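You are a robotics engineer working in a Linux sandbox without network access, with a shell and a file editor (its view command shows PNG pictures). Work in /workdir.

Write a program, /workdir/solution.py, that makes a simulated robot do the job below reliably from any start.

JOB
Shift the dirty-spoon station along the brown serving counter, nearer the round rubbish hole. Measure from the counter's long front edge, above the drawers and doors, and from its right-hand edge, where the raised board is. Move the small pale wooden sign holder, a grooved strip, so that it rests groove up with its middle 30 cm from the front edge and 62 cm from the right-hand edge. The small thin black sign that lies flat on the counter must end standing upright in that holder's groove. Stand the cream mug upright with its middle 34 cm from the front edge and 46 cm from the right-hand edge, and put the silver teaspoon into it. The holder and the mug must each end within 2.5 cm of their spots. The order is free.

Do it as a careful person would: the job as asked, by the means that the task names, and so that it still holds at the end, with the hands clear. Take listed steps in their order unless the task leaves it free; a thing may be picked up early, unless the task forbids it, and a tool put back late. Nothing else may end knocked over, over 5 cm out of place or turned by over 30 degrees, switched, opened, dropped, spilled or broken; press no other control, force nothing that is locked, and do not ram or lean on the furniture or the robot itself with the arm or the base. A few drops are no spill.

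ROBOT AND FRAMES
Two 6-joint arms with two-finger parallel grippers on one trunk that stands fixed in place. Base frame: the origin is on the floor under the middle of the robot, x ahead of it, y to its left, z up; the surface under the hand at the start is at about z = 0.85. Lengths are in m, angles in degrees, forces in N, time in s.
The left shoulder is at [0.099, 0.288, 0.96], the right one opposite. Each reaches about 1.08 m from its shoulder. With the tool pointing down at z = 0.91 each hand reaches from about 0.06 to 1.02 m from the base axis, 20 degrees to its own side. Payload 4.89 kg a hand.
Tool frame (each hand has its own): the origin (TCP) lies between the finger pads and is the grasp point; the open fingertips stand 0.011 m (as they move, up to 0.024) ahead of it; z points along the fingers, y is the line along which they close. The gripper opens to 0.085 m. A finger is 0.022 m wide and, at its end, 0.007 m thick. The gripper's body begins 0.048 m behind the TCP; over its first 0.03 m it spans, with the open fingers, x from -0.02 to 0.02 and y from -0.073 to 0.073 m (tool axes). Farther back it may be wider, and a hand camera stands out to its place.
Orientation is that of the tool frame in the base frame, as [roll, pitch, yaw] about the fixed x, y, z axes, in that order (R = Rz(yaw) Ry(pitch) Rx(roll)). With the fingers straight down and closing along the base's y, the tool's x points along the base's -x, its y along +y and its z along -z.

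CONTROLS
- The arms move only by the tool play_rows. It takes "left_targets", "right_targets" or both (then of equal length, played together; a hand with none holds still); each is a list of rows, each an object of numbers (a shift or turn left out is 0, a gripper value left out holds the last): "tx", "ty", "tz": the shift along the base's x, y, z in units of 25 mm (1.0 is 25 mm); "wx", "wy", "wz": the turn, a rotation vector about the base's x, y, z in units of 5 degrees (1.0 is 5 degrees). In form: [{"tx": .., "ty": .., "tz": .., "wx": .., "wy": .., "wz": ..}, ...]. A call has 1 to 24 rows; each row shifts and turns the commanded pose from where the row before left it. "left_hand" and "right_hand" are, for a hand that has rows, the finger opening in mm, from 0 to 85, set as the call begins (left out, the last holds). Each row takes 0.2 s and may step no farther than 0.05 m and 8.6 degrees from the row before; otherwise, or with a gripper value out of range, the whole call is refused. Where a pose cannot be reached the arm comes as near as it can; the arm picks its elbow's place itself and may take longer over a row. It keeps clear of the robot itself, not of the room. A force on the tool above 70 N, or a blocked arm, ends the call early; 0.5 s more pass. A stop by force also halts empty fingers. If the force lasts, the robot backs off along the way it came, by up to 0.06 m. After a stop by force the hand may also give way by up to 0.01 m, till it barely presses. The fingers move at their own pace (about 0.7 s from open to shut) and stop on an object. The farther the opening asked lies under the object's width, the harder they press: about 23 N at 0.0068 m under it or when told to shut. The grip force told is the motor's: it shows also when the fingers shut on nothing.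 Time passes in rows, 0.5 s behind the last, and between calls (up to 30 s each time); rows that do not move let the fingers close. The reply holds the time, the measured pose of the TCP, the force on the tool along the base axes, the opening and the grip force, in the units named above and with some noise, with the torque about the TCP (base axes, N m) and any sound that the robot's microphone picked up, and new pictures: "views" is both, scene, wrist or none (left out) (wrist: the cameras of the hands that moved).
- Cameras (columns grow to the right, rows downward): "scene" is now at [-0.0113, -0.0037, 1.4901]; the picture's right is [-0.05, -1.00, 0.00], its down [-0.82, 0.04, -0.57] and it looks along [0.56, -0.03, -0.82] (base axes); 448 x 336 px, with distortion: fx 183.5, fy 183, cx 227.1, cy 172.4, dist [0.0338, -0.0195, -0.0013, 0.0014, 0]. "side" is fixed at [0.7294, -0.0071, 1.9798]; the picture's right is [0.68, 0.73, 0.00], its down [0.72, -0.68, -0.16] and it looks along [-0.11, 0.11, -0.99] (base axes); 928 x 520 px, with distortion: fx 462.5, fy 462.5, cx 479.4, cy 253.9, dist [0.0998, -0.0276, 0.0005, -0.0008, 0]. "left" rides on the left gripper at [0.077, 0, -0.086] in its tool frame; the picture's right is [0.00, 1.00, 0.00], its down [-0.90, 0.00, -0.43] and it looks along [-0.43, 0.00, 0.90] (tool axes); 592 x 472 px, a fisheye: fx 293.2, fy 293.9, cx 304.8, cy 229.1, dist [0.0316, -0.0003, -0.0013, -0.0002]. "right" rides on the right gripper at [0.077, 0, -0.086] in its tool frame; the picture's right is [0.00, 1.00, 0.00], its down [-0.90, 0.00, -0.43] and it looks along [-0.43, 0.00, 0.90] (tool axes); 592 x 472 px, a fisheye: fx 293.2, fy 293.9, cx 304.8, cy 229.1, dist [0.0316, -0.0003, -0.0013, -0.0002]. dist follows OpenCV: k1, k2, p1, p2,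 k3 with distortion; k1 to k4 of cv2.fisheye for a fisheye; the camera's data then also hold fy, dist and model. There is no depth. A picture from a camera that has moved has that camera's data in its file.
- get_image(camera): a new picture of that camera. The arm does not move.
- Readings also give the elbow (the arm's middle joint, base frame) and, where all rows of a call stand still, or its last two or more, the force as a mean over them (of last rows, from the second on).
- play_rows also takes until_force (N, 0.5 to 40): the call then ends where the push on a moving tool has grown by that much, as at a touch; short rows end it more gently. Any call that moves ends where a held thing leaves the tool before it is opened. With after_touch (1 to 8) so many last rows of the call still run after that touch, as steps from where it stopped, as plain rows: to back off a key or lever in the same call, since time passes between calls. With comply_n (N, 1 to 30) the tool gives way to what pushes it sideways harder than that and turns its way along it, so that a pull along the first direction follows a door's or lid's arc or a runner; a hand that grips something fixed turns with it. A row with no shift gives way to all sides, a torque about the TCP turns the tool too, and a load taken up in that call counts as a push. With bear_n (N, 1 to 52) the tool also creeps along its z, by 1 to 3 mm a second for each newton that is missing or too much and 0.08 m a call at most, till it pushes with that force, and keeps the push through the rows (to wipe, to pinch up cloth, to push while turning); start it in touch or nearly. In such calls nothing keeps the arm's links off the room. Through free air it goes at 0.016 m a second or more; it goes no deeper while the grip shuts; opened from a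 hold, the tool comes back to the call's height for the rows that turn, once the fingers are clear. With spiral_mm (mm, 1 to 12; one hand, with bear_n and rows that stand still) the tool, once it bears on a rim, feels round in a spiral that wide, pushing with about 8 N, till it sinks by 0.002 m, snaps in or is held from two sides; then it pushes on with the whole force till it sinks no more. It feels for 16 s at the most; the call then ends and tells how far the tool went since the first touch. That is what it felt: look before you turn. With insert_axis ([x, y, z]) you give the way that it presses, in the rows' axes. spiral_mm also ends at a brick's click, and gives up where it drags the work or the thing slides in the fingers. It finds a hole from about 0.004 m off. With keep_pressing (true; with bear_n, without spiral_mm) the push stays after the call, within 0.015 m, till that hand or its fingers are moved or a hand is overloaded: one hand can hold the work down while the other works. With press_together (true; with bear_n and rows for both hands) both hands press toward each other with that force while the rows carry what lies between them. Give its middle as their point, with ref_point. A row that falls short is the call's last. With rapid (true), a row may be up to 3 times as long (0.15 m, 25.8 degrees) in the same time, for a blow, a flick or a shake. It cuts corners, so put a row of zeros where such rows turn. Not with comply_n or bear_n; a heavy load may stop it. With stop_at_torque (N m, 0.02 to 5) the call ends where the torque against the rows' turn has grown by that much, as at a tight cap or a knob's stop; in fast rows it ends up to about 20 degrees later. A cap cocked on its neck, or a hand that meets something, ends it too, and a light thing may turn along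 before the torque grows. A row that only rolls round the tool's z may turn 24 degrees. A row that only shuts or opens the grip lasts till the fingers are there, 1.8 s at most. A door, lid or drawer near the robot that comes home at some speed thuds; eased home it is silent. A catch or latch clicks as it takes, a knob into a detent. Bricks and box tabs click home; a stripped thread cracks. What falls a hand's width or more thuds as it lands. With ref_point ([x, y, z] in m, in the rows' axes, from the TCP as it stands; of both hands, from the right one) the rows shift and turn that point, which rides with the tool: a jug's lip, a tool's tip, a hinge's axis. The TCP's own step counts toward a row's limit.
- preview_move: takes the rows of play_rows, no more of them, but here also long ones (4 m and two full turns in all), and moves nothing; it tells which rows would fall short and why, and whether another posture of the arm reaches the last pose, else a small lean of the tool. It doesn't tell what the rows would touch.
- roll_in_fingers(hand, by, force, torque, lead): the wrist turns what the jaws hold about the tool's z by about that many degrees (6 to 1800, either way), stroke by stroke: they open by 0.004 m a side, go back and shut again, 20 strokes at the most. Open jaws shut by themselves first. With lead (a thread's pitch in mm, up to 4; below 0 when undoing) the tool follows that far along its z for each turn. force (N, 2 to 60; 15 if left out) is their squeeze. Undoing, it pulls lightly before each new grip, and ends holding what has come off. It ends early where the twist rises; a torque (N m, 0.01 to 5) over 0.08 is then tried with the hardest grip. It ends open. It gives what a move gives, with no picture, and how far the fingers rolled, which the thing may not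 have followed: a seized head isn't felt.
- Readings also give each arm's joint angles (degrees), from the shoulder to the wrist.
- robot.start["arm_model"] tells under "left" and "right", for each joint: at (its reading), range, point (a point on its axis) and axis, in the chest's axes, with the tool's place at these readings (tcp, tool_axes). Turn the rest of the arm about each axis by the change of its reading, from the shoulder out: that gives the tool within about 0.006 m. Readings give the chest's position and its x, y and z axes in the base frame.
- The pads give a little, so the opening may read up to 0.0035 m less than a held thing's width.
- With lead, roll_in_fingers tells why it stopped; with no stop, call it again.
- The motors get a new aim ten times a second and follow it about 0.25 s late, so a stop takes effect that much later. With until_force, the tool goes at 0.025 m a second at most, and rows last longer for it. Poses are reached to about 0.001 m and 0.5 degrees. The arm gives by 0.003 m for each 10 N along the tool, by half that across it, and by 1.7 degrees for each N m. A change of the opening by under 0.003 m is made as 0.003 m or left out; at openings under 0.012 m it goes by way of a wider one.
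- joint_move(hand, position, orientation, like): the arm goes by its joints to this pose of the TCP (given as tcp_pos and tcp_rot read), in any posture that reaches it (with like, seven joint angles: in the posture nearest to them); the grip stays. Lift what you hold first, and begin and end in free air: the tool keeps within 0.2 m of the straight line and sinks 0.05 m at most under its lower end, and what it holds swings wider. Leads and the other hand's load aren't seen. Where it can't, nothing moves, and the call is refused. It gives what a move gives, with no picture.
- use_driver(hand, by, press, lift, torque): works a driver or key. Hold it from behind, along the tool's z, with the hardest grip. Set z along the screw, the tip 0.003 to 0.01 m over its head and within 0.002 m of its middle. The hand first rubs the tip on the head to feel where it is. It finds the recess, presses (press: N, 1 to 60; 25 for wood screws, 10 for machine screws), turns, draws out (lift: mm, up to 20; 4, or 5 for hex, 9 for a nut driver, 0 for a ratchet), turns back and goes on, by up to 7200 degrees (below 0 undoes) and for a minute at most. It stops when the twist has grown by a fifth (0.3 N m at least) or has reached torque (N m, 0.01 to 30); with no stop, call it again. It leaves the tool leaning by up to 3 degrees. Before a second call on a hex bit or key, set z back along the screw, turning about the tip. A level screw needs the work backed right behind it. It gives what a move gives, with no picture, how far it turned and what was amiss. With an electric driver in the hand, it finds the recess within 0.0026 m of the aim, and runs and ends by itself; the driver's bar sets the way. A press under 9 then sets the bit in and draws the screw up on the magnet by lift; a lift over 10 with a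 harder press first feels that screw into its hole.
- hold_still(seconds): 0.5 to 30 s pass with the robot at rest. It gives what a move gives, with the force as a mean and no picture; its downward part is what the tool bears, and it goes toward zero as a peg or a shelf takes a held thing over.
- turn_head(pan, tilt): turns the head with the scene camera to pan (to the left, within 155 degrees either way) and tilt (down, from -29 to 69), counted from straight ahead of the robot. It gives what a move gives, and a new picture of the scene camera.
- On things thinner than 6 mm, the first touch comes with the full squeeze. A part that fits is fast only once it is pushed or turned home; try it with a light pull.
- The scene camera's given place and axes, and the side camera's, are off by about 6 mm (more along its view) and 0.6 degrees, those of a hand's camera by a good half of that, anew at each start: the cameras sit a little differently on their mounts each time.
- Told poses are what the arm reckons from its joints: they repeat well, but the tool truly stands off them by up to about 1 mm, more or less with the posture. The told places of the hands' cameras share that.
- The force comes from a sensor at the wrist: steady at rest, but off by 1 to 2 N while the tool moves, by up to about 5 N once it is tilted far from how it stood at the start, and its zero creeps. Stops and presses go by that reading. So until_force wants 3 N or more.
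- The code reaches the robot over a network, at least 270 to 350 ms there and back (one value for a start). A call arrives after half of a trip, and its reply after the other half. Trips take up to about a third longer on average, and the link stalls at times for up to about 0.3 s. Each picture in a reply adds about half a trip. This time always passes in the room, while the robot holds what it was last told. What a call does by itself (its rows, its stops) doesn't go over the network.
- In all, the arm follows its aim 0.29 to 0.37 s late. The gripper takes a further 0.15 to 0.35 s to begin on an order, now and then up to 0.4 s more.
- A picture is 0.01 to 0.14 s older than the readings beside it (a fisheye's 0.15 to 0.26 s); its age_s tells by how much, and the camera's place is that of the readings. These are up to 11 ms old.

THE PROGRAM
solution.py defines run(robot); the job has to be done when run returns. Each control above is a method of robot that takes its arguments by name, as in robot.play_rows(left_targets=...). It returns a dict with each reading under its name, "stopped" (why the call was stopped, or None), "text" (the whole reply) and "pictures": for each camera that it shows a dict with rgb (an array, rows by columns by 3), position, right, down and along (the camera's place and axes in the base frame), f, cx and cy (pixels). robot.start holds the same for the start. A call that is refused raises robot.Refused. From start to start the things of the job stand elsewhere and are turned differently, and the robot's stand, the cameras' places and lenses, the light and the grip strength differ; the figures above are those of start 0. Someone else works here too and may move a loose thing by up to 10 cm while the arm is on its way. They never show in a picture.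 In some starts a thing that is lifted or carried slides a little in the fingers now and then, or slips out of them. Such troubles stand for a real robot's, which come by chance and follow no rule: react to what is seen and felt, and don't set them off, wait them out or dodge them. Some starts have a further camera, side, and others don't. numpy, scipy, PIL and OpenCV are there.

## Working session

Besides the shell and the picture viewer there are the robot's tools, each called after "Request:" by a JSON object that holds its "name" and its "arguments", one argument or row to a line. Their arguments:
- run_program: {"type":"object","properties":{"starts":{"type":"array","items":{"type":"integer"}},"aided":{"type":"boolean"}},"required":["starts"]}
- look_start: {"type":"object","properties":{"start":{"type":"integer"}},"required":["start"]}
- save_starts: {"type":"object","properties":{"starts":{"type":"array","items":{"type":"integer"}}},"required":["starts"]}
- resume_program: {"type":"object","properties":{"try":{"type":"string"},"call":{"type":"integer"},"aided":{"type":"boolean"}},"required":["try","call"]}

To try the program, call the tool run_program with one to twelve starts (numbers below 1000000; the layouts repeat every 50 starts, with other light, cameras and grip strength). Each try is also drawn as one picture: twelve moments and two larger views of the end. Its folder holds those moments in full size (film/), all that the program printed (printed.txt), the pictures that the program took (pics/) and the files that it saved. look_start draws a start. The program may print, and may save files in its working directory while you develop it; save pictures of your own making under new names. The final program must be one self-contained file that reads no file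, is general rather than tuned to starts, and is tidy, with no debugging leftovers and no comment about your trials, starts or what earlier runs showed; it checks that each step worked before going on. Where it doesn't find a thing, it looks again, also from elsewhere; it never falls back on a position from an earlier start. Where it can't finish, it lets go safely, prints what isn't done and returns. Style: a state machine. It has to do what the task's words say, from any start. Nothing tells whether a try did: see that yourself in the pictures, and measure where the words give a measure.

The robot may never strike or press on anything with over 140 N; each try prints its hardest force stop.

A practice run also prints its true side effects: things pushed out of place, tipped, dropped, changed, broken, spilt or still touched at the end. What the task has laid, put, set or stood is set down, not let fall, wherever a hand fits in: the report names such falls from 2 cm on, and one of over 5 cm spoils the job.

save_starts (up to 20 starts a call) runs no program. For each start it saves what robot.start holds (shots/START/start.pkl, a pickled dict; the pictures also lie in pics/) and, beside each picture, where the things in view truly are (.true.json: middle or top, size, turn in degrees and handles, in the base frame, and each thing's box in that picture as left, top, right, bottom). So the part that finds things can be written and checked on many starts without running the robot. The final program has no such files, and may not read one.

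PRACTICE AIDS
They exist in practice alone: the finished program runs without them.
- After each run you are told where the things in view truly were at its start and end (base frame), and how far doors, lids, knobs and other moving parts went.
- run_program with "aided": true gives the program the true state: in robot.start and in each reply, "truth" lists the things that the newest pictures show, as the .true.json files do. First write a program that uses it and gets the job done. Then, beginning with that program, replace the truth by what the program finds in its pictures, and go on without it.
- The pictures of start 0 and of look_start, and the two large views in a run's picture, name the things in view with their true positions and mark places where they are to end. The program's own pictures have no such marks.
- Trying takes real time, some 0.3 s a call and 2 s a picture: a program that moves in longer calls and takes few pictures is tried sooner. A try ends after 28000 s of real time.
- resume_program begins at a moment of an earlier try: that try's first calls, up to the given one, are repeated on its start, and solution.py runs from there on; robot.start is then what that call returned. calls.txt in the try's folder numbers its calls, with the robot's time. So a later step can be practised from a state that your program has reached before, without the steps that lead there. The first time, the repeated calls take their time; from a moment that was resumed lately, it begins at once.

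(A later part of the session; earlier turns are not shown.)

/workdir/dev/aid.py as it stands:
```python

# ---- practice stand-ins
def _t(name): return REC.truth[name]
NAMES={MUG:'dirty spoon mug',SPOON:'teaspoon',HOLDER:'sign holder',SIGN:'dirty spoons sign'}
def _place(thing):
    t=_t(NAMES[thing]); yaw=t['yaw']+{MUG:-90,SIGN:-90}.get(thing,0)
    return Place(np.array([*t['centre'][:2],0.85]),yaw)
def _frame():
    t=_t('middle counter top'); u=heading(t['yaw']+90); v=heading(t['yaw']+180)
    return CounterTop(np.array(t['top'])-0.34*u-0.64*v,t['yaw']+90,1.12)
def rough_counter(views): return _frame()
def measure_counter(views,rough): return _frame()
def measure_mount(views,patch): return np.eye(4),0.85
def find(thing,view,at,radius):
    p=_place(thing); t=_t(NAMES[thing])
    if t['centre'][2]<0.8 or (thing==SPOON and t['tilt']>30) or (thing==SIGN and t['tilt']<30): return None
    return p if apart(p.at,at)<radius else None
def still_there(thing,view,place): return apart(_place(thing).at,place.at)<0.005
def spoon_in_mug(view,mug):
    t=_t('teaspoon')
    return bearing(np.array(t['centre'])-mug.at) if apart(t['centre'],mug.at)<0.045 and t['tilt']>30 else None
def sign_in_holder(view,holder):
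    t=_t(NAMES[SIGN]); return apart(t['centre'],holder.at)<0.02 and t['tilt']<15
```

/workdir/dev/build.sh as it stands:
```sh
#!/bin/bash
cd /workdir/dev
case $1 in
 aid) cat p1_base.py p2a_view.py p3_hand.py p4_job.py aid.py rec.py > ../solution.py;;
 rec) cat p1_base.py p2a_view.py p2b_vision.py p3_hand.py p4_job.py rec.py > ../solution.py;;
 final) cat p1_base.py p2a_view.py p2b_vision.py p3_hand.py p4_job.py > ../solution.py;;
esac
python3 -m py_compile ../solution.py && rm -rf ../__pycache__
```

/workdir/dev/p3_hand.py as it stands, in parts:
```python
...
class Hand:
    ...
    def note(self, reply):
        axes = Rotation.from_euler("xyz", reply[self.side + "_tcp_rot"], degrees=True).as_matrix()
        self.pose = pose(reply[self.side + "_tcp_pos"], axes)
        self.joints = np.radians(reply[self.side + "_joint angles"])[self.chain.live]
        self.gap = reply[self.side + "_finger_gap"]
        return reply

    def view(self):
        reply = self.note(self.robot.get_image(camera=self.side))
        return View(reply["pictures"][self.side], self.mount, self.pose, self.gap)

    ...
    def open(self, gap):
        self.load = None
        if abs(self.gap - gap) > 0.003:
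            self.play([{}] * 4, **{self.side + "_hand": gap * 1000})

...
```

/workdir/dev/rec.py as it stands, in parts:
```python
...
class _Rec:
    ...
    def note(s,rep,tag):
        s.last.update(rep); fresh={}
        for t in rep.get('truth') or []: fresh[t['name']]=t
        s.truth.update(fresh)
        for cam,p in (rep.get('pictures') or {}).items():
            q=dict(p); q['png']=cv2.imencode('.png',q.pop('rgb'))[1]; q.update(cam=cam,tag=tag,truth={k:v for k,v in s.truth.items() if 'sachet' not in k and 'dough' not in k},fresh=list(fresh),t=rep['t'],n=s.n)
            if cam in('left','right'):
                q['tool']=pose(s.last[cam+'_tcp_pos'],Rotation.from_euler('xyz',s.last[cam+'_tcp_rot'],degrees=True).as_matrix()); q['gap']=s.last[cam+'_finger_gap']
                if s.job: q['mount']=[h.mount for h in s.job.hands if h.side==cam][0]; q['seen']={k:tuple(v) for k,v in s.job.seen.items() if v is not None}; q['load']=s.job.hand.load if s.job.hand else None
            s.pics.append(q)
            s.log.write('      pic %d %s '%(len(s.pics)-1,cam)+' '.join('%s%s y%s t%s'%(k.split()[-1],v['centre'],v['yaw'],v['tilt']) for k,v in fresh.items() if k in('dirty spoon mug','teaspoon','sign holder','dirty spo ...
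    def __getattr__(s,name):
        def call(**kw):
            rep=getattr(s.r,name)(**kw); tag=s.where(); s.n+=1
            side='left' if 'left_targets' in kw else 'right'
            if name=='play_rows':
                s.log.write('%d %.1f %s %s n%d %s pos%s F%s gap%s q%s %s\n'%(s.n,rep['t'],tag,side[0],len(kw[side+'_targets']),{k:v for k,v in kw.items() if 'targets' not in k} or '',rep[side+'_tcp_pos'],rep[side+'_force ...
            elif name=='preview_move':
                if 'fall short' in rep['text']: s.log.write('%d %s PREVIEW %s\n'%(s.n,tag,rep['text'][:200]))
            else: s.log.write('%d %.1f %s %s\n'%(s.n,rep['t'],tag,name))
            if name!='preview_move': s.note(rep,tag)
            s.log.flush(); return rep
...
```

```bash
cd /workdir/dev; wc p4_job.py; sed -n 1,420p p4_job.py
```

```text
  564  3200 29565 p4_job.py
# ------------------------------------------------------------------- the job

Carry = namedtuple("Carry", "hand grasp release target")
Scoop = namedtuple("Scoop", "hand from_right side")


class Job:
    """The state machine.  Each state is a method that returns the next state."""

    ATTEMPTS = 7
    AIR = 0.135            # above this height over the counter the hands move freely
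    LIFT = 0.028           # height at which things are carried
    OVERHANG = 0.027       # of the sign's crest over the front edge
    SCOOP_PITCH = 35.0     # of the fingers, below level, when they take the sign
    SCOOP_GAP = 0.040
    SIGN_BITE = 0.025      # how far the pads reach onto the sign
    SIGN_LEAN = 5.0        # the sign enters the groove with one corner first
    SPOON_BITE = 0.027     # of the grasp, from the end of the handle

    def __init__(self, robot):
        self.robot = robot
        self.hands = [Hand(robot, "right"), Hand(robot, "left")]
        self.hand = None
        self.counter = None
        self.seen = {}            # latest place of each thing that rests on the counter
        self.spoon_lean = None    # bearing of the spoon's handle while it is in the mug
        self.sign_stands = False
        self.scoop = None
        self.undone = {MUG: "the mug is not on its spot", SPOON: "the spoon is not in the mug",
                       HOLDER: "the holder is not on its spot", SIGN: "the sign is not standing in the holder"}
        self.attempts = Counter()

    def run(self):
        checks = {MUG: self.check_mug, SPOON: self.check_spoon, HOLDER: self.check_holder, SIGN: self.check_sign}
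        fallback = {self.survey: self.survey, self.finish: None, **{check: check for check in checks.values()},
                    self.move_mug: self.check_mug, self.move_holder: self.check_holder,
                    self.take_spoon: self.check_spoon, self.put_spoon: self.check_mug,
                    self.slide_sign: self.check_sign, self.take_sign: self.check_sign,
                    self.stand_sign: self.check_holder}
        state, troubles = self.survey, Counter()
        while state is not None:
            try:
                state = state()
            except (Trouble, self.robot.Refused) as trouble:
                print(f"{state.__name__}: {trouble}")
                troubles[state] += 1
                self.recover()
                state = fallback[state] if troubles[state] <= self.ATTEMPTS or state == self.finish else self.finish
        if self.undone:
            print("Not done: " + "; ".join(self.undone.values()) + ".")
        else:
            print("Done: the mug and the holder are on their spots, with the spoon and the sign in them.")

    # ---- states

    def survey(self):
        """Find the counter with the head camera, then measure its edges with a hand camera."""
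        self.counter = self.rough_counter()
        self.use(self.hands[0])
        views = [self.look_at(self.counter.point(0.09, from_right), 0.33, self.counter.yaw + 180.0)
                 for from_right in (0.9, 0.6, 0.27)]
        self.counter = measure_counter(views, self.counter)
        self.note_things(views)
        return self.check_mug

    def check_mug(self):
        self.locate(MUG)
        return self.judge(MUG, self.on_spot(MUG), self.move_mug, self.check_spoon)

    def check_spoon(self):
        self.spoon_lean = None
        if MUG not in self.seen:
            return self.check_holder
        for swing in (0.0, 30.0):
            view = self.look_at(self.seen[MUG].at + MUG_HEIGHT * UP, 0.18, swing=swing)
            self.spoon_lean = spoon_in_mug(view, self.seen[MUG])
            if self.spoon_lean is not None:
                self.seen.pop(SPOON, None)
                break
        return self.judge(SPOON, self.spoon_lean is not None, self.take_spoon, self.check_holder)

    def check_holder(self):
        self.locate(HOLDER)
        return self.judge(HOLDER, self.on_spot(HOLDER), self.move_holder, self.check_sign)

    def check_sign(self):
        self.sign_stands = False
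        if HOLDER not in self.seen:
            return self.finish
        holder = self.seen[HOLDER]
        self.sign_stands = sign_in_holder(self.look_at(holder.at, 0.26, self.facing(holder), lean=25.0), holder)
        if self.sign_stands:
            self.seen.pop(SIGN, None)
        return self.judge(SIGN, self.sign_stands, self.slide_sign, self.finish)

    def move_mug(self):
        self.carry(MUG, self.plan_carry(MUG, self.mug_grasps), opening=0.036, gaps=(0.002, 0.014), hover=0.045)
        return self.check_mug

    def move_holder(self):
        self.carry(HOLDER, self.plan_carry(HOLDER, self.holder_grasps), opening=0.048, gaps=(0.020, 0.028), hover=0.035)
        return self.check_holder

    def take_spoon(self):
        """Pinch the spoon's handle, with the bowl on the camera's side."""
        spoon = self.locate(SPOON)
        point = spoon.at - (SPOON_LENGTH / 2 - self.SPOON_BITE) * heading(spoon.yaw)
        for hand, lean, skew in product(self.hands, (0.0, 10.0), (0.0, 5.0, -5.0, 10.0, -10.0)):
            grasp = tool_pose(point, spoon.yaw + skew, lean, (0.011 * np.sign(lean), 0, TIP))
            if self.fits(hand, shifted(grasp, 0.06 * UP), grasp) and self.spoon_drop(hand) is not None:
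                break
        else:
            raise Trouble("no hand can get at the spoon")
        self.use(hand)
        self.approach(SPOON, shifted(grasp, 0.004 * UP), opening=0.030, hover=0.018)
        if not hand.feel(shifted(grasp, -0.006 * UP)):
            raise Trouble("the fingertips found no counter beside the spoon")
        hand.shift(0.0006 * UP)
        self.confirm(SPOON)
        hand.take(SPOON, 0.002, 0.016)
        del self.seen[SPOON]
        hand.shift(self.LIFT * UP, step=0.01)
        return self.put_spoon

    def put_spoon(self):
        """Carry the spoon low to the mug, then lower it in bowl first and let go."""
        hand = self.hand
        back, lean = self.spoon_drop(hand)
        bowl = np.array([SPOON_LENGTH - self.SPOON_BITE, 0.0, TIP - 0.004])
        beside = self.seen[MUG].at + 0.15 * heading(back)
        beside[2] = hand.pose[2, 3]
        self.carry_low(tool_pose(beside, back), [(bowl * part, 0.015) for part in (0.0, 0.5, 1.0)])
        for _ in range(3):
            mug = self.seen[MUG]
            hand.move(hand.raised(hand.pose, mug.at[2] + 0.11), step=0.025)
            hand.move(tool_pose(mug.at + 0.05 * heading(back) + 0.115 * UP, back, 35.0, bowl), step=0.025, angle=6.0)
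            self.seen[MUG] = find(MUG, hand.view(), mug.at, 0.13)
            if self.seen[MUG] is None:
                del self.seen[MUG]
                raise Trouble("the mug is not where the spoon was taken")
            if apart(self.seen[MUG].at, mug.at) < 0.015:
                break
            back, lean = self.spoon_drop(hand)
        inside = self.spoon_inside(back, lean)
        hand.move(shifted(inside, 0.095 * UP), step=0.02, angle=6.0)
        if hand.feel(inside, step=0.005, force=3.5) and hand.pose[2, 3] > inside[2, 3] + 0.025:
            raise Trouble("the spoon met the mug's rim")
        self.confirm(MUG)
        hand.open(0.026)
        hand.shift(0.05 * UP + 0.035 * heading(back))
        return self.check_mug

    def slide_sign(self):
        """Drag the flat sign until its crest overhangs the front edge."""
        sign = self.locate(SIGN)
        self.scoop = self.plan_scoop(sign)
        self.use(self.scoop.hand)
        outward, edge = self.counter.yaw + 180.0, SIGN_HEIGHT / 2 - self.OVERHANG
        for _ in range(8):
            from_front, from_right = self.counter.measure(sign.at)
            askew, aside = abs(wrapped(sign.yaw - outward)), abs(from_right - self.scoop.from_right)
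            if askew < 3.0 and aside < 0.012 and abs(from_front - edge) < 0.0025:
                return self.take_sign
            if askew > 12.0 or aside > 0.12:
                depth = 0.09
            else:
                depth = edge + (0.006 if from_front > 0.04 else 0.0)
            self.drag(sign, Place(self.counter.point(depth, self.scoop.from_right), outward))
            sign = self.seen[SIGN] = find(SIGN, self.hand.view(), self.seen[SIGN].at, 0.05) or self.locate(SIGN)
        raise Trouble("the sign does not follow the fingers")

    def take_sign(self):
        """Get one finger under the overhang, tip the sign up with it, and shut on its faces."""
        hand, sign = self.hand, self.seen[SIGN]
        outward = heading(sign.yaw)
        above, before, under, *tipping = self.scoop_poses(sign, self.scoop.side)
        hand.open(self.SCOOP_GAP)
        hand.travel(above, self.counter.top + 0.06)
        hand.move(before, step=0.015)
        self.confirm(SIGN)
        if hand.feel(under, step=0.004, force=6.0) or hand.feel(*tipping, step=0.005, force=6.0):
            raise Trouble("a finger met the counter under the sign")
        hand.take(SIGN, 0.001, 0.006)
        del self.seen[SIGN]
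        hand.move(shifted(hand.pose, 0.008 * UP), shifted(hand.pose, 0.015 * UP - 0.05 * outward), step=0.01)
        foot = self.sign_foot()
        upright = placed(hand.pose, foot) - 0.02 * outward + 0.01 * UP
        hand.move(tool_pose(upright, bearing(hand.pose[:3, 0]), 0.0, foot), step=0.02, angle=5.0)
        return self.stand_sign

    def stand_sign(self):
        """Lower the sign into the groove, telling by the depth of the touch whether it is in."""
        hand, foot = self.hand, self.sign_foot()
        corner = foot + [SIGN_WIDTH / 2, 0.0, 0.0]
        ends = [(foot + [x, 0.0, 0.0], 0.012) for x in (-0.04, 0.0, 0.04)]
        for offsets in ((0.0, 0.0006, -0.0006), (0.0, 0.0012, -0.0012), (0.0003, -0.0003, 0.0018, -0.0018)):
            holder = self.sight_groove(ends)
            back = self.groove_bearing(holder)
            beside = tool_pose(placed(hand.pose, foot), back, self.SIGN_LEAN, foot)
            if not hand.feel(beside, shifted(beside, -(self.LIFT + 0.015) * UP)):
                raise Trouble("the sign found no counter under it")
            sag = placed(hand.pose, corner)[2] - self.counter.top
            hand.shift(0.026 * UP, step=0.01)
            if apart(self.sight_groove(ends).at, holder.at) > 0.01:
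                continue
            holder = self.seen[HOLDER]
            back = self.groove_bearing(holder)
            for offset in offsets:
                end = holder.at + SIGN_WIDTH / 2 * heading(back) + offset * heading(back + 90.0) + sag * UP
                over = tool_pose(end + (HOLDER_HEIGHT + 0.003) * UP, back, self.SIGN_LEAN, corner)
                hand.move(shifted(over, 0.005 * UP), step=0.01)
                hand.move(over, step=0.002)
                hand.move(over)
                touched = hand.feel(shifted(over, -0.018 * UP), step=0.001)
                depth = end[2] + HOLDER_HEIGHT - placed(hand.pose, corner)[2]
                if touched and 0.007 < depth < 0.0145:
                    hand.feel(tool_pose(placed(hand.pose, corner), back, 0.0, corner), step=0.001, angle=0.5)
                    hand.open(0.024)
                    hand.shift(0.045 * UP, step=0.01)
                    return self.check_mug
                hand.shift((depth + 0.008) * UP, step=0.005)
                if depth > 0.004:
                    break
        raise Trouble("the sign does not enter the groove")

    def finish(self):
        if self.hand is not None:
            self.hand.move(self.hand.raised(self.hand.pose, self.counter.top + 0.18))
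        return None

    def judge(self, thing, is_done, remedy, onward):
        """Record what a check found, and choose between mending it and going on."""
        if is_done:
            self.undone.pop(thing, None)
            return onward
        self.undone.setdefault(thing, f"the {thing} is out of place again")
        self.attempts[thing] += 1
        return remedy if self.attempts[thing] <= self.ATTEMPTS else onward

    def recover(self):
        """Set down whatever the working hand holds, and lift the hand clear."""
        hand = self.hand
        if hand is None:
            return
        try:
            if hand.load and hand.gap > 0.001:
                hand.feel(shifted(hand.pose, -0.2 * UP), step=0.004)
        except (Trouble, self.robot.Refused) as trouble:
            print(f"while setting down: {trouble}")
        try:
            hand.open(max(hand.gap, 0.024) + (0.012 if hand.load else 0.0))
            hand.shift(-0.04 * hand.pose[:3, 2])
            hand.move(hand.raised(hand.pose, self.counter.top + self.AIR), step=0.02)
        except (Trouble, self.robot.Refused) as trouble:
            print(f"while backing off: {trouble}")

    # ---- looking

    def use(self, hand):
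        """Make a hand the working one: the other waits aside, and its camera is measured once."""
        if hand is not self.hand:
            idle = next(other for other in self.hands if other is not hand)
            aside = idle.shoulder + 0.38 * heading(math.copysign(45.0, idle.shoulder[1]))
            aside[2] = self.counter.top + 0.35
            idle.travel(tool_pose(aside, idle.home_bearing(aside)), self.counter.top + 0.25)
            self.hand = hand
        if hand.mount is None:
            self.measure_camera(hand)

    def measure_camera(self, hand):
        """Measure how the hand's camera sits, from several views of the wood's grain."""
        patch = self.counter.point(0.17, np.clip(self.counter.measure(hand.shoulder)[1], 0.5, 0.8))
        home = hand.home_bearing(patch)
        views = []
        for swing, distance, lean in ((0, 0.34, 0), (-70, 0.25, 0), (0, 0.25, 25), (70, 0.25, 0)):
            goal = tool_pose(patch, home + swing, lean, CAMERA_AT + distance * SIGHT)
            if hand.reaches(goal):
                hand.travel(goal, self.counter.top + self.AIR)
                views.append(hand.view())
        hand.mount, top = measure_mount(views, patch)
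        self.counter = CounterTop([*self.counter.corner[:2], top], self.counter.yaw, self.counter.length)

    def rough_counter(self):
        return rough_counter([])

    def look_at(self, point, distance, back=None, swing=0.0, lean=0.0):
        """A view of a point from a hand's camera, as nearly in the way asked as reach allows."""
        hands = sorted(self.hands, key=lambda hand: hand is not self.hand)
        for hand, extra, wanted in product(hands, (0.0, 12.0, 24.0, 36.0), (back, None)):
            side = hand.home_bearing(point) + swing if wanted is None else wanted
            goal = tool_pose(point, side, min(lean + extra, 45.0), CAMERA_AT + distance * SIGHT)
            goal = hand.raised(goal, self.counter.top + self.AIR)
            if hand.reaches(goal):
                self.use(hand)
                hand.travel(goal, self.counter.top + self.AIR)
                return hand.view()
        raise Trouble("no hand's camera can be brought over the place to look at")

    def note_things(self, views):
        for thing, view in product((MUG, SPOON, HOLDER, SIGN), views):
            if thing not in self.seen:
                place = find(thing, view, self.counter.point(0.2, self.counter.measure(view.position)[1]), 0.3)
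                if place is not None:
                    self.seen[thing] = place

    def locate(self, thing):
        """Find a thing: where it was last seen, then all along the counter, from several sides."""
        last = self.seen.pop(thing, None)
        hints = [] if last is None else [(last.at, 0.27, 0.16, swing) for swing in (0.0, 35.0)]
        hints += [(self.counter.point(0.22, from_right), 0.36, 0.28, swing)
                  for swing in (0.0, -35.0) for from_right in (0.45, 0.7, 0.95, 1.15)]
        for point, distance, radius, swing in hints:
            place = find(thing, self.look_at(point, distance, swing=swing), point, radius)
            if place is not None and apart(place.at, point) > 0.04:
                place = find(thing, self.look_at(place.at, 0.27, swing=swing), place.at, 0.16)
            if place is not None:
                self.seen[thing] = place
                return place
        raise Trouble(f"the {thing} is nowhere to be seen")

    def confirm(self, thing):
        """Check from where the hand is that the thing still lies where it was seen."""
        if not still_there(thing, self.hand.view(), self.seen[thing]):
            raise Trouble(f"the {thing} is no longer where it was seen")

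    def on_spot(self, thing):
        return apart(self.seen[thing].at, self.counter.point(*SPOTS[thing])) < SPOT_TOLERANCE

    def facing(self, holder):
        """Bearing of the holder's long side that is turned to the front edge."""
        outward = self.counter.yaw + 180.0
        return outward + wrapped(holder.yaw + 90.0 - outward, 180.0)

    # ---- keeping clear

    def posts(self, without=None):
        """Upright posts (centre, radius, top) that enclose the mug and the holder."""
        posts, top = [], self.counter.top
        if MUG in self.seen and without != MUG:
            at, yaw = self.seen[MUG]
            posts += [(at, MUG_RADIUS, top + MUG_HEIGHT), (at + 0.058 * heading(yaw), 0.014, top + 0.08)]
            if self.spoon_lean is not None:
                posts.append((at + 0.05 * heading(self.spoon_lean), 0.018, top + 0.125))
        if HOLDER in self.seen and without != HOLDER:
            at, yaw = self.seen[HOLDER]
            height = GROOVE_FLOOR + SIGN_HEIGHT if self.sign_stands else HOLDER_HEIGHT
            posts += [(at + x * heading(yaw), 0.014, top + height) for x in np.linspace(-0.04, 0.04, 5)]
        return posts

    def fits(self, hand, *poses, without=None):
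        """Whether a hand can pass through the poses, clear of the other things."""
        posts = self.posts(without)
        return all(hand.clearance(frame, posts) > 0.003 for frame in poses) and hand.reaches(*poses)

    def carry_low(self, goal, load):
        """Carry a load, given as discs (tool-frame centre, radius), low along the free front of the counter."""
        hand, posts = self.hand, self.posts(self.hand.load)
        middle = (hand.pose[:3, 3] + goal[:3, 3]) / 2
        swerves = (0.0,) if apart(hand.pose[:3, 3], goal[:3, 3]) < 0.06 else ()
        depth = self.counter.measure(middle)[0]
        swerves += tuple(lane - depth for lane in (min(depth, 0.27), 0.2, 0.13))
        routes = []
        for swerve, about in product(swerves, (0.0, 180.0)):
            spin = step_between(hand.pose, goal)[1]
            axes = turn(UP, about) @ cv2.Rodrigues(np.radians(spin) / 2)[0] @ hand.pose[:3, :3]
            route = [pose(middle + swerve * self.counter.inward, axes), goal]
            if hand.chain.follow(hand.joints, route) is None:
                continue
            room = 0.015
            for frame in interpolate(hand.pose, route, 0.015, 10.0)[1:]:
                room = min(room, hand.clearance(frame, posts))
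                for (point, size), (at, radius, top) in product(load, posts):
                    if top > self.counter.top + self.LIFT - 0.006:
                        room = min(room, apart(placed(frame, point), at) - size - radius)
            routes.append((-room, len(routes), route))
        for lack, _, route in sorted(routes):
            if lack < 0.0 and hand.previews_well(route):
                return hand.move(*route, step=0.02, angle=5.0)
        hand.move(hand.raised(hand.pose, self.counter.top + 0.2), step=0.02)
        hand.travel(goal, self.counter.top + 0.2)

    # ---- the mug and the holder

    def approach(self, thing, grasp, opening, hover):
        """Bring the open fingers around a thing, checking at the last moment that it is still there."""
        self.hand.open(opening)
        self.hand.travel(shifted(grasp, hover * UP), self.counter.top + self.AIR)
        self.confirm(thing)
        if self.hand.feel(grasp, step=0.004):
            raise Trouble(f"the fingers met something on their way around the {thing}")

    def carry(self, thing, plan, opening, gaps, hover):
        hand = plan.hand
        self.use(hand)
        self.approach(thing, plan.grasp, opening, hover)
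        self.confirm(thing)
        hand.take(thing, *gaps)
        centre = placed(np.linalg.inv(hand.pose), self.seen[thing].at)
        hand.shift(self.LIFT * UP, step=0.007)
        self.seen[thing] = plan.target
        self.carry_low(shifted(plan.release, self.LIFT * UP), [(centre, 0.06 if thing == MUG else 0.05)])
        if not hand.feel(shifted(plan.release, -0.012 * UP)):
            raise Trouble(f"the {thing} found no counter under it")
        hand.open(opening)
        hand.shift(0.05 * UP)

    def plan_carry(self, thing, grasps):
        """The most upright grasp that takes a thing to its spot, or else part of the way there."""
        place, spot = self.seen[thing], self.counter.point(*SPOTS[thing])
        from_right = (self.counter.measure(place.at)[1] + SPOTS[thing][1]) / 2
        stops = [self.counter.point(0.27, from_right + aside) for aside in (0.0, 0.06, -0.06)]
        for target in [spot] + [stop for stop in stops if apart(stop, spot) < apart(place.at, spot) - 0.1]:
            for hand, lean in product(self.hands, (0.0, 12.0, 22.0)):
                plans = sorted(grasps(hand, place, target, lean), key=lambda option: option[0])
                fitting = {}
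                for _, grasp, release, yaw in plans:
                    for frame in (release, grasp):
                        if frame.tobytes() not in fitting:
                            fitting[frame.tobytes()] = self.fits(hand, shifted(frame, 0.055 * UP), frame, without=thing)
                        if not fitting[frame.tobytes()]:
```

```bash
cd /workdir/dev; sed -n 420,570p p4_job.py
```

```text
                        if not fitting[frame.tobytes()]:
                            break
                    else:
                        return Carry(hand, grasp, release, Place(target, yaw))
        raise Trouble(f"no hand can take the {thing} toward its spot")

    def mug_grasps(self, hand, mug, target, lean):
        """Grasps of the rim, away from the handle and the spoon: (cost, grasp, release, new yaw)."""
        def at_rim(centre, back, side):
            rim = centre + side * (MUG_RADIUS - MUG_WALL / 2) * heading(back + 90.0) + (MUG_HEIGHT - 0.013) * UP
            return tool_pose(rim, back, lean, (0.012 * math.sin(math.radians(lean)), 0.0, 0.008))

        swings = np.arange(-105.0, 106.0, 15.0)
        for side, first in product((1, -1), swings):
            back = hand.home_bearing(mug.at) + first
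            azimuth = back + side * 90.0
            if abs(wrapped(azimuth - mug.yaw)) < 55.0:
                continue
            if self.spoon_lean is not None and abs(wrapped(azimuth - self.spoon_lean)) < 85.0:
                continue
            grasp = at_rim(mug.at, back, side)
            for second in swings:
                new_back = hand.home_bearing(target) + second
                yaw = mug.yaw + new_back - back
                handle_astray = abs(wrapped(yaw - (self.counter.yaw - 120.0)))
                cost = handle_astray + 0.5 * (abs(first) + abs(second))
                yield cost + (500.0 if handle_astray > 75.0 else 0.0), grasp, at_rim(target, new_back, side), yaw

    def holder_grasps(self, hand, holder, target, lean):
        """Grasps across the holder that leave it along the front edge: (cost, grasp, release, new yaw)."""
        held = (0.011 * np.sign(lean), 0.0, TIP)
        for back, new_back in product(holder.yaw + np.array([0.0, 180.0]), self.counter.yaw + np.array([90.0, -90.0])):
            cost = abs(wrapped(back - hand.home_bearing(holder.at))) + abs(wrapped(new_back - back))
            grasp, release = (tool_pose(at + 0.003 * UP + held[0] * heading(side), side, lean, held)
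                              for at, side in ((holder.at, back), (target, new_back)))
            yield cost, grasp, release, new_back

    # ---- the spoon

    def spoon_inside(self, back, lean):
        """Tool pose that holds the spoon's bowl just over the mug's floor."""
        tip = self.seen[MUG].at + 0.017 * heading(back) + (MUG_FLOOR + 0.005) * UP
        return tool_pose(tip, back, lean, (SPOON_LENGTH - self.SPOON_BITE, 0.0, TIP - 0.004))

    def spoon_drop(self, hand):
        """Bearing and lean at which a hand can lower the spoon into the mug, or None."""
        mug = self.seen[MUG]
        posts = self.posts()[1:]
        for room, swing in product((0.02, 0.004), (0.0, -15.0, 15.0, -30.0, 30.0, -45.0, 45.0)):
            back = hand.home_bearing(mug.at) + swing
            inside = self.spoon_inside(back, 65.0)
            if hand.clearance(inside, posts) > room and hand.reaches(shifted(inside, 0.095 * UP), inside):
                return back, 65.0
        return None

    # ---- the sign

    def drag(self, sign, target):
        """Press two fingertips on the sign and draw it toward a place."""
        hand, change = self.hand, wrapped(target.yaw - sign.yaw)
        for part, flip in product((1.0, 0.5), (0.0, 180.0)):
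            yaws = sign.yaw + change * part * np.linspace(0.0, 1.0, 5)
            centres = np.linspace(sign.at, target.at, 5)
            stroke = [tool_pose(at - 0.017 * heading(yaw) + SIGN_THICKNESS * UP, yaw + flip, 0.0, (0, 0, TIP - 0.001))
                      for at, yaw in zip(centres, yaws)]
            if self.fits(hand, shifted(stroke[0], 0.06 * UP), *stroke):
                break
        else:
            raise Trouble("the hand cannot get at the sign")
        hand.open(self.SCOOP_GAP)
        hover = shifted(stroke[0], 0.01 * UP)
        if apart(hand.pose[:3, 3], hover[:3, 3]) < 0.04 and np.linalg.norm(step_between(hand.pose, hover)[1]) < 30.0:
            hand.move(hover, step=0.02)
        else:
            hand.travel(hover, self.counter.top + self.AIR)
        if not hand.feel(shifted(stroke[0], -0.008 * UP)):
            raise Trouble("the fingertips found no sign under them")
        self.confirm(SIGN)
        hand.play([{}] * 4, bear_n=8)
        sunk = (hand.pose[2, 3] - stroke[0][2, 3]) * UP
        hand.move(*(shifted(frame, sunk) for frame in stroke[1:]), step=0.008, angle=3.0, bear_n=8)
        self.seen[SIGN] = Place(target.at, yaws[-1])
        hand.move(shifted(hand.pose, 0.015 * UP), shifted(hand.pose, 0.07 * UP - 0.01 * hand.pose[:3, 0]), step=0.02)

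    def scoop_poses(self, sign, side):
        """Tool poses that take the lower finger down to, under and up with the sign's crest."""
        inward, pitch = -heading(sign.yaw), math.radians(self.SCOOP_PITCH)
        ahead = inward * math.cos(pitch) - UP * math.sin(pitch)
        normal = inward * math.sin(pitch) + UP * math.cos(pitch)
        across = side * np.cross(UP, inward)
        crest = sign.at - SIGN_HEIGHT / 2 * inward
        touching = pose(crest + (self.SIGN_BITE - TIP + 0.001) * ahead + self.SCOOP_GAP / 2 * normal,
                        np.column_stack([across, np.cross(ahead, across), ahead]))
        # Shutting the fingers lifts the crest by the last half of their gap.
        rise = pitch - (self.SCOOP_GAP - SIGN_THICKNESS) / 2 / SIGN_HEIGHT + 0.015
        tipping = [shifted(touching, SIGN_HEIGHT * ((1 - math.cos(angle)) * inward + math.sin(angle) * UP))
                   for angle in np.linspace(0.0, rise, 4)]
        return [shifted(touching, 0.05 * UP - 0.032 * inward), shifted(touching, -0.004 * UP - 0.032 * inward),
                shifted(touching, -0.004 * UP), *tipping]

    def plan_scoop(self, sign):
        """The hand, and the nearest place along the front edge, at which the sign can be taken."""
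        now = self.counter.measure(sign.at)[1]
        places = [now, *sorted(np.arange(0.3, self.counter.length - 0.07, 0.02), key=lambda v: abs(v - now))]
        holder = self.seen[HOLDER]
        for hand, from_right, side in product(self.hands, places, (1, -1)):
            if from_right > self.counter.length - 0.06:
                continue
            at_edge = Place(self.counter.point(SIGN_HEIGHT / 2 - self.OVERHANG, from_right), self.counter.yaw + 180.0)
            back = self.counter.yaw + side * 90.0
            over_groove = tool_pose(holder.at + 0.035 * UP, back, 0.0, self.sign_foot())
            if hand.reaches(*self.scoop_poses(at_edge, side)) and hand.reaches(over_groove):
                return Scoop(hand, from_right, side)
        raise Trouble("no hand can take the sign at the front edge")

    def sign_foot(self):
        """Middle of the held sign's lower edge, in the tool frame."""
        return np.array([0.0, 0.0, TIP + SIGN_HEIGHT - self.SIGN_BITE])

    def groove_bearing(self, holder):
        back = bearing(self.hand.pose[:3, 0])
        return back + wrapped(holder.yaw - back, 180.0)

    def sight_groove(self, load):
        """Hold the sign just in front of the holder, and measure the holder from there."""
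        hand = self.hand
        for _ in range(3):
            last = self.seen[HOLDER]
            front = last.at + 0.032 * heading(self.facing(last)) + self.LIFT * UP
            goal = tool_pose(front, self.groove_bearing(last), 0.0, self.sign_foot())
            if apart(goal[:3, 3], hand.pose[:3, 3]) > 0.05:
                self.carry_low(goal, load)
            else:
                hand.move(goal, step=0.015)
            holder = find(HOLDER, hand.view(), last.at, 0.15)
            if holder is None:
                break
            self.seen[HOLDER] = holder
            if apart(holder.at, last.at) < 0.006 and abs(wrapped(holder.yaw - last.yaw, 180.0)) < 4.0:
                return holder
        raise Trouble("the holder is not where the sign was taken")


def run(robot):
    Job(robot).run()
```

```bash
cd /workdir; ls runs; ls runs/008_start2; cat runs/008_start2/log.txt; cat runs/008_start2/calls.txt | head -20
```

```text
003_start20
004_start0
005_start7
006_start1
007_start1
008_start2
calls.txt
film
film.png
log.txt
pics
pics.pkl
printed.txt
solution.py
      pic 0 scene holder[0.512, 0.221, 0.859] y-82.0 t0 sign[0.418, 0.022, 0.851] y-45.0 t90 mug[0.592, 0.211, 0.894] y-3.0 t0 teaspoon[0.659, -0.151, 0.855] y-121.0 t0
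      pic 1 right holder[0.512, 0.221, 0.859] y-82.0 t0 sign[0.418, 0.022, 0.851] y-45.0 t90 mug[0.592, 0.211, 0.894] y-3.0 t0 teaspoon[0.659, -0.151, 0.855] y-121.0 t0
      pic 2 left holder[0.512, 0.221, 0.859] y-82.0 t0 sign[0.418, 0.022, 0.851] y-45.0 t90 mug[0.592, 0.211, 0.894] y-3.0 t0 teaspoon[0.659, -0.151, 0.855] y-121.0 t0
      pic 3 side holder[0.512, 0.221, 0.859] y-82.0 t0 sign[0.418, 0.022, 0.851] y-45.0 t90 mug[0.592, 0.211, 0.894] y-3.0 t0 teaspoon[0.659, -0.151, 0.855] y-121.0 t0
2 3.9 survey.use.travel.move l n13  pos[0.3289, 0.6898, 1.1996] F[0.2, 0.1, -0.3] gap0.0852 q[-66, -18, 0, 96, 79, 90, -1] 
4 7.2 survey.use.measure_camera.travel.move r n9  pos[0.6071, -0.0302, 1.0996] F[-0.3, -0.4, 1.3] gap0.0852 q[24, 23, 0, 68, 91, 90, 0] 
1 0.3 s preview_move
2 3.9 s play_rows
3 4.2 s preview_move
4 7.2 s play_rows
5 7.6 s get_image
```

```bash
cd /workdir/dev; python3 - <<'E'
s=open('p3_hand.py').read()
s=s.replace("        reply = self.note(self.robot.get_image(camera=self.side))\n","        reply = self.robot.get_image(camera=self.side)\n")
open('p3_hand.py','w').write(s)
s=open('rec.py').read()
s=s.replace("t=rep['t'],n=s.n","t=s.last['t'],n=s.n").replace("else: s.log.write('%d %.1f %s %s\\n'%(s.n,rep['t'],tag,name))","else: s.log.write('%d %s %s\\n'%(s.n,tag,name))")
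open('rec.py','w').write(s)
E
./build.sh aid
```

```text
(no output)
```

Request:
{"name": "run_program", "arguments": {
  "starts": [2],
  "aided": true
}}

```text
start 2: the program ran to its end; ended at 451 s after 271 calls; force stops 0; side effects: none; picture: runs/009_start2/film.png
truly, at the start (base frame, m): sign holder middle [0.512, 0.221, 0.859], turned -82.0 degrees; middle counter top top [0.813, -0.035, 0.85], turned -45.0 degrees; dirty spoons sign middle [0.418, 0.022, 0.851], turned -45.0 degrees; dirty spoons holder groove top [0.512, 0.221, 0.857], turned -82.0 degrees; dirty spoon mug middle [0.592, 0.211, 0.894], turned -3.0 degrees; teaspoon middle [0.659, -0.151, 0.855], turned -121.0 degrees; sugar sachet middle [0.458, 0.447, 0.895], turned -28.0 degrees; sweetener sachet middle [0.441, 0.458, 0.899], turned -103.0 degrees; sugar sachet middle [0.449, 0.437, 0.884], turned -17.0 degrees; sweetener sachet middle [0.439, 0.457, 0.894], turned -88.0 degrees; cinnamon sachet middle [0.472, 0.451, 0.889], turned -59.0 degrees; demerara sachet middle [0.461, 0.458, 0.89], turned 42.0 degrees; cinnamon sachet middle [0.47, 0.46, 0.89], turned -23.0 degrees; sachet jar clip middle [0.411, 0.437, 0.882], turned to 150.0 degrees (shut 0.0, open 150.0); sugar sachet middle [0.458, 0.469, 0.889], turned 16.0 degrees; sugar sachet middle [0.436, 0.449, 0.88], turned -71.0 degrees
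truly, at the end (base frame, m): sign holder middle [0.8, -0.076, 0.859], turned -45.0 degrees; middle counter top top [0.813, -0.035, 0.85], turned -45.0 degrees; dirty spoons sign middle [0.798, -0.074, 0.896], turned -45.0 degrees; dirty spoons holder groove top [0.8, -0.076, 0.857], turned -45.0 degrees; dirty spoon mug middle [0.944, -0.169, 0.894], turned 8.0 degrees; teaspoon middle [0.965, -0.157, 0.911], turned -157.0 degrees; mini doughnut middle [0.984, -0.034, 0.876], turned 137.0 degrees; mini doughnut middle [1.027, -0.047, 0.876], turned -107.0 degrees; gingerbread biscuit middle [0.954, 0.081, 0.868], turned -67.0 degrees; gingerbread biscuit middle [0.883, 0.134, 0.872], turned -44.0 degrees; mini doughnut middle [1.015, -0.004, 0.868], turned -72.0 degrees; mini doughnut middle [1.01, 0.033, 0.886], turned 170.0 degrees; gingerbread biscuit middle [0.849, 0.16, 0.874], turned -42.0 degrees; mini doughnut middle [1.049, -0.076, 0.88], turned 14.0 degrees; stale mini doughnut middle [1.042, -0.005, 0.884]; gingerbread biscuit middle [0.938, 0.123, 0.87], turned -53.0 degrees
truly, parts that move: sachet jar clip turns from 0 (shut) to 150 (open) degrees: 150 at the start, 150 to 150 on the way, 150 at the end; dispenser tap turns from 0 (shut) to 90 (open) degrees: 0 at the start, 0 to 0 on the way, 0 at the end; top counter drawer slides from 0 (shut) to 380 (open) mm: 0 at the start, 0 to 0 on the way, 0 at the end
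check_mug: the right hand has no way to its next pose
stand_sign: the sign has left the fingers
slide_sign: the hand cannot get at the sign
while backing off: the right hand did not arrive: it fell short
slide_sign: the hand cannot get at the sign
slide_sign: the hand cannot get at the sign
slide_sign: the hand cannot get at the sign
slide_sign: the hand cannot get at the sign
while backing off: the right hand did not arrive: it fell short
Not done: the sign is not standing in the holder.
counter [ 1.0251 -0.728   0.85  ] 45.0 1.12
```

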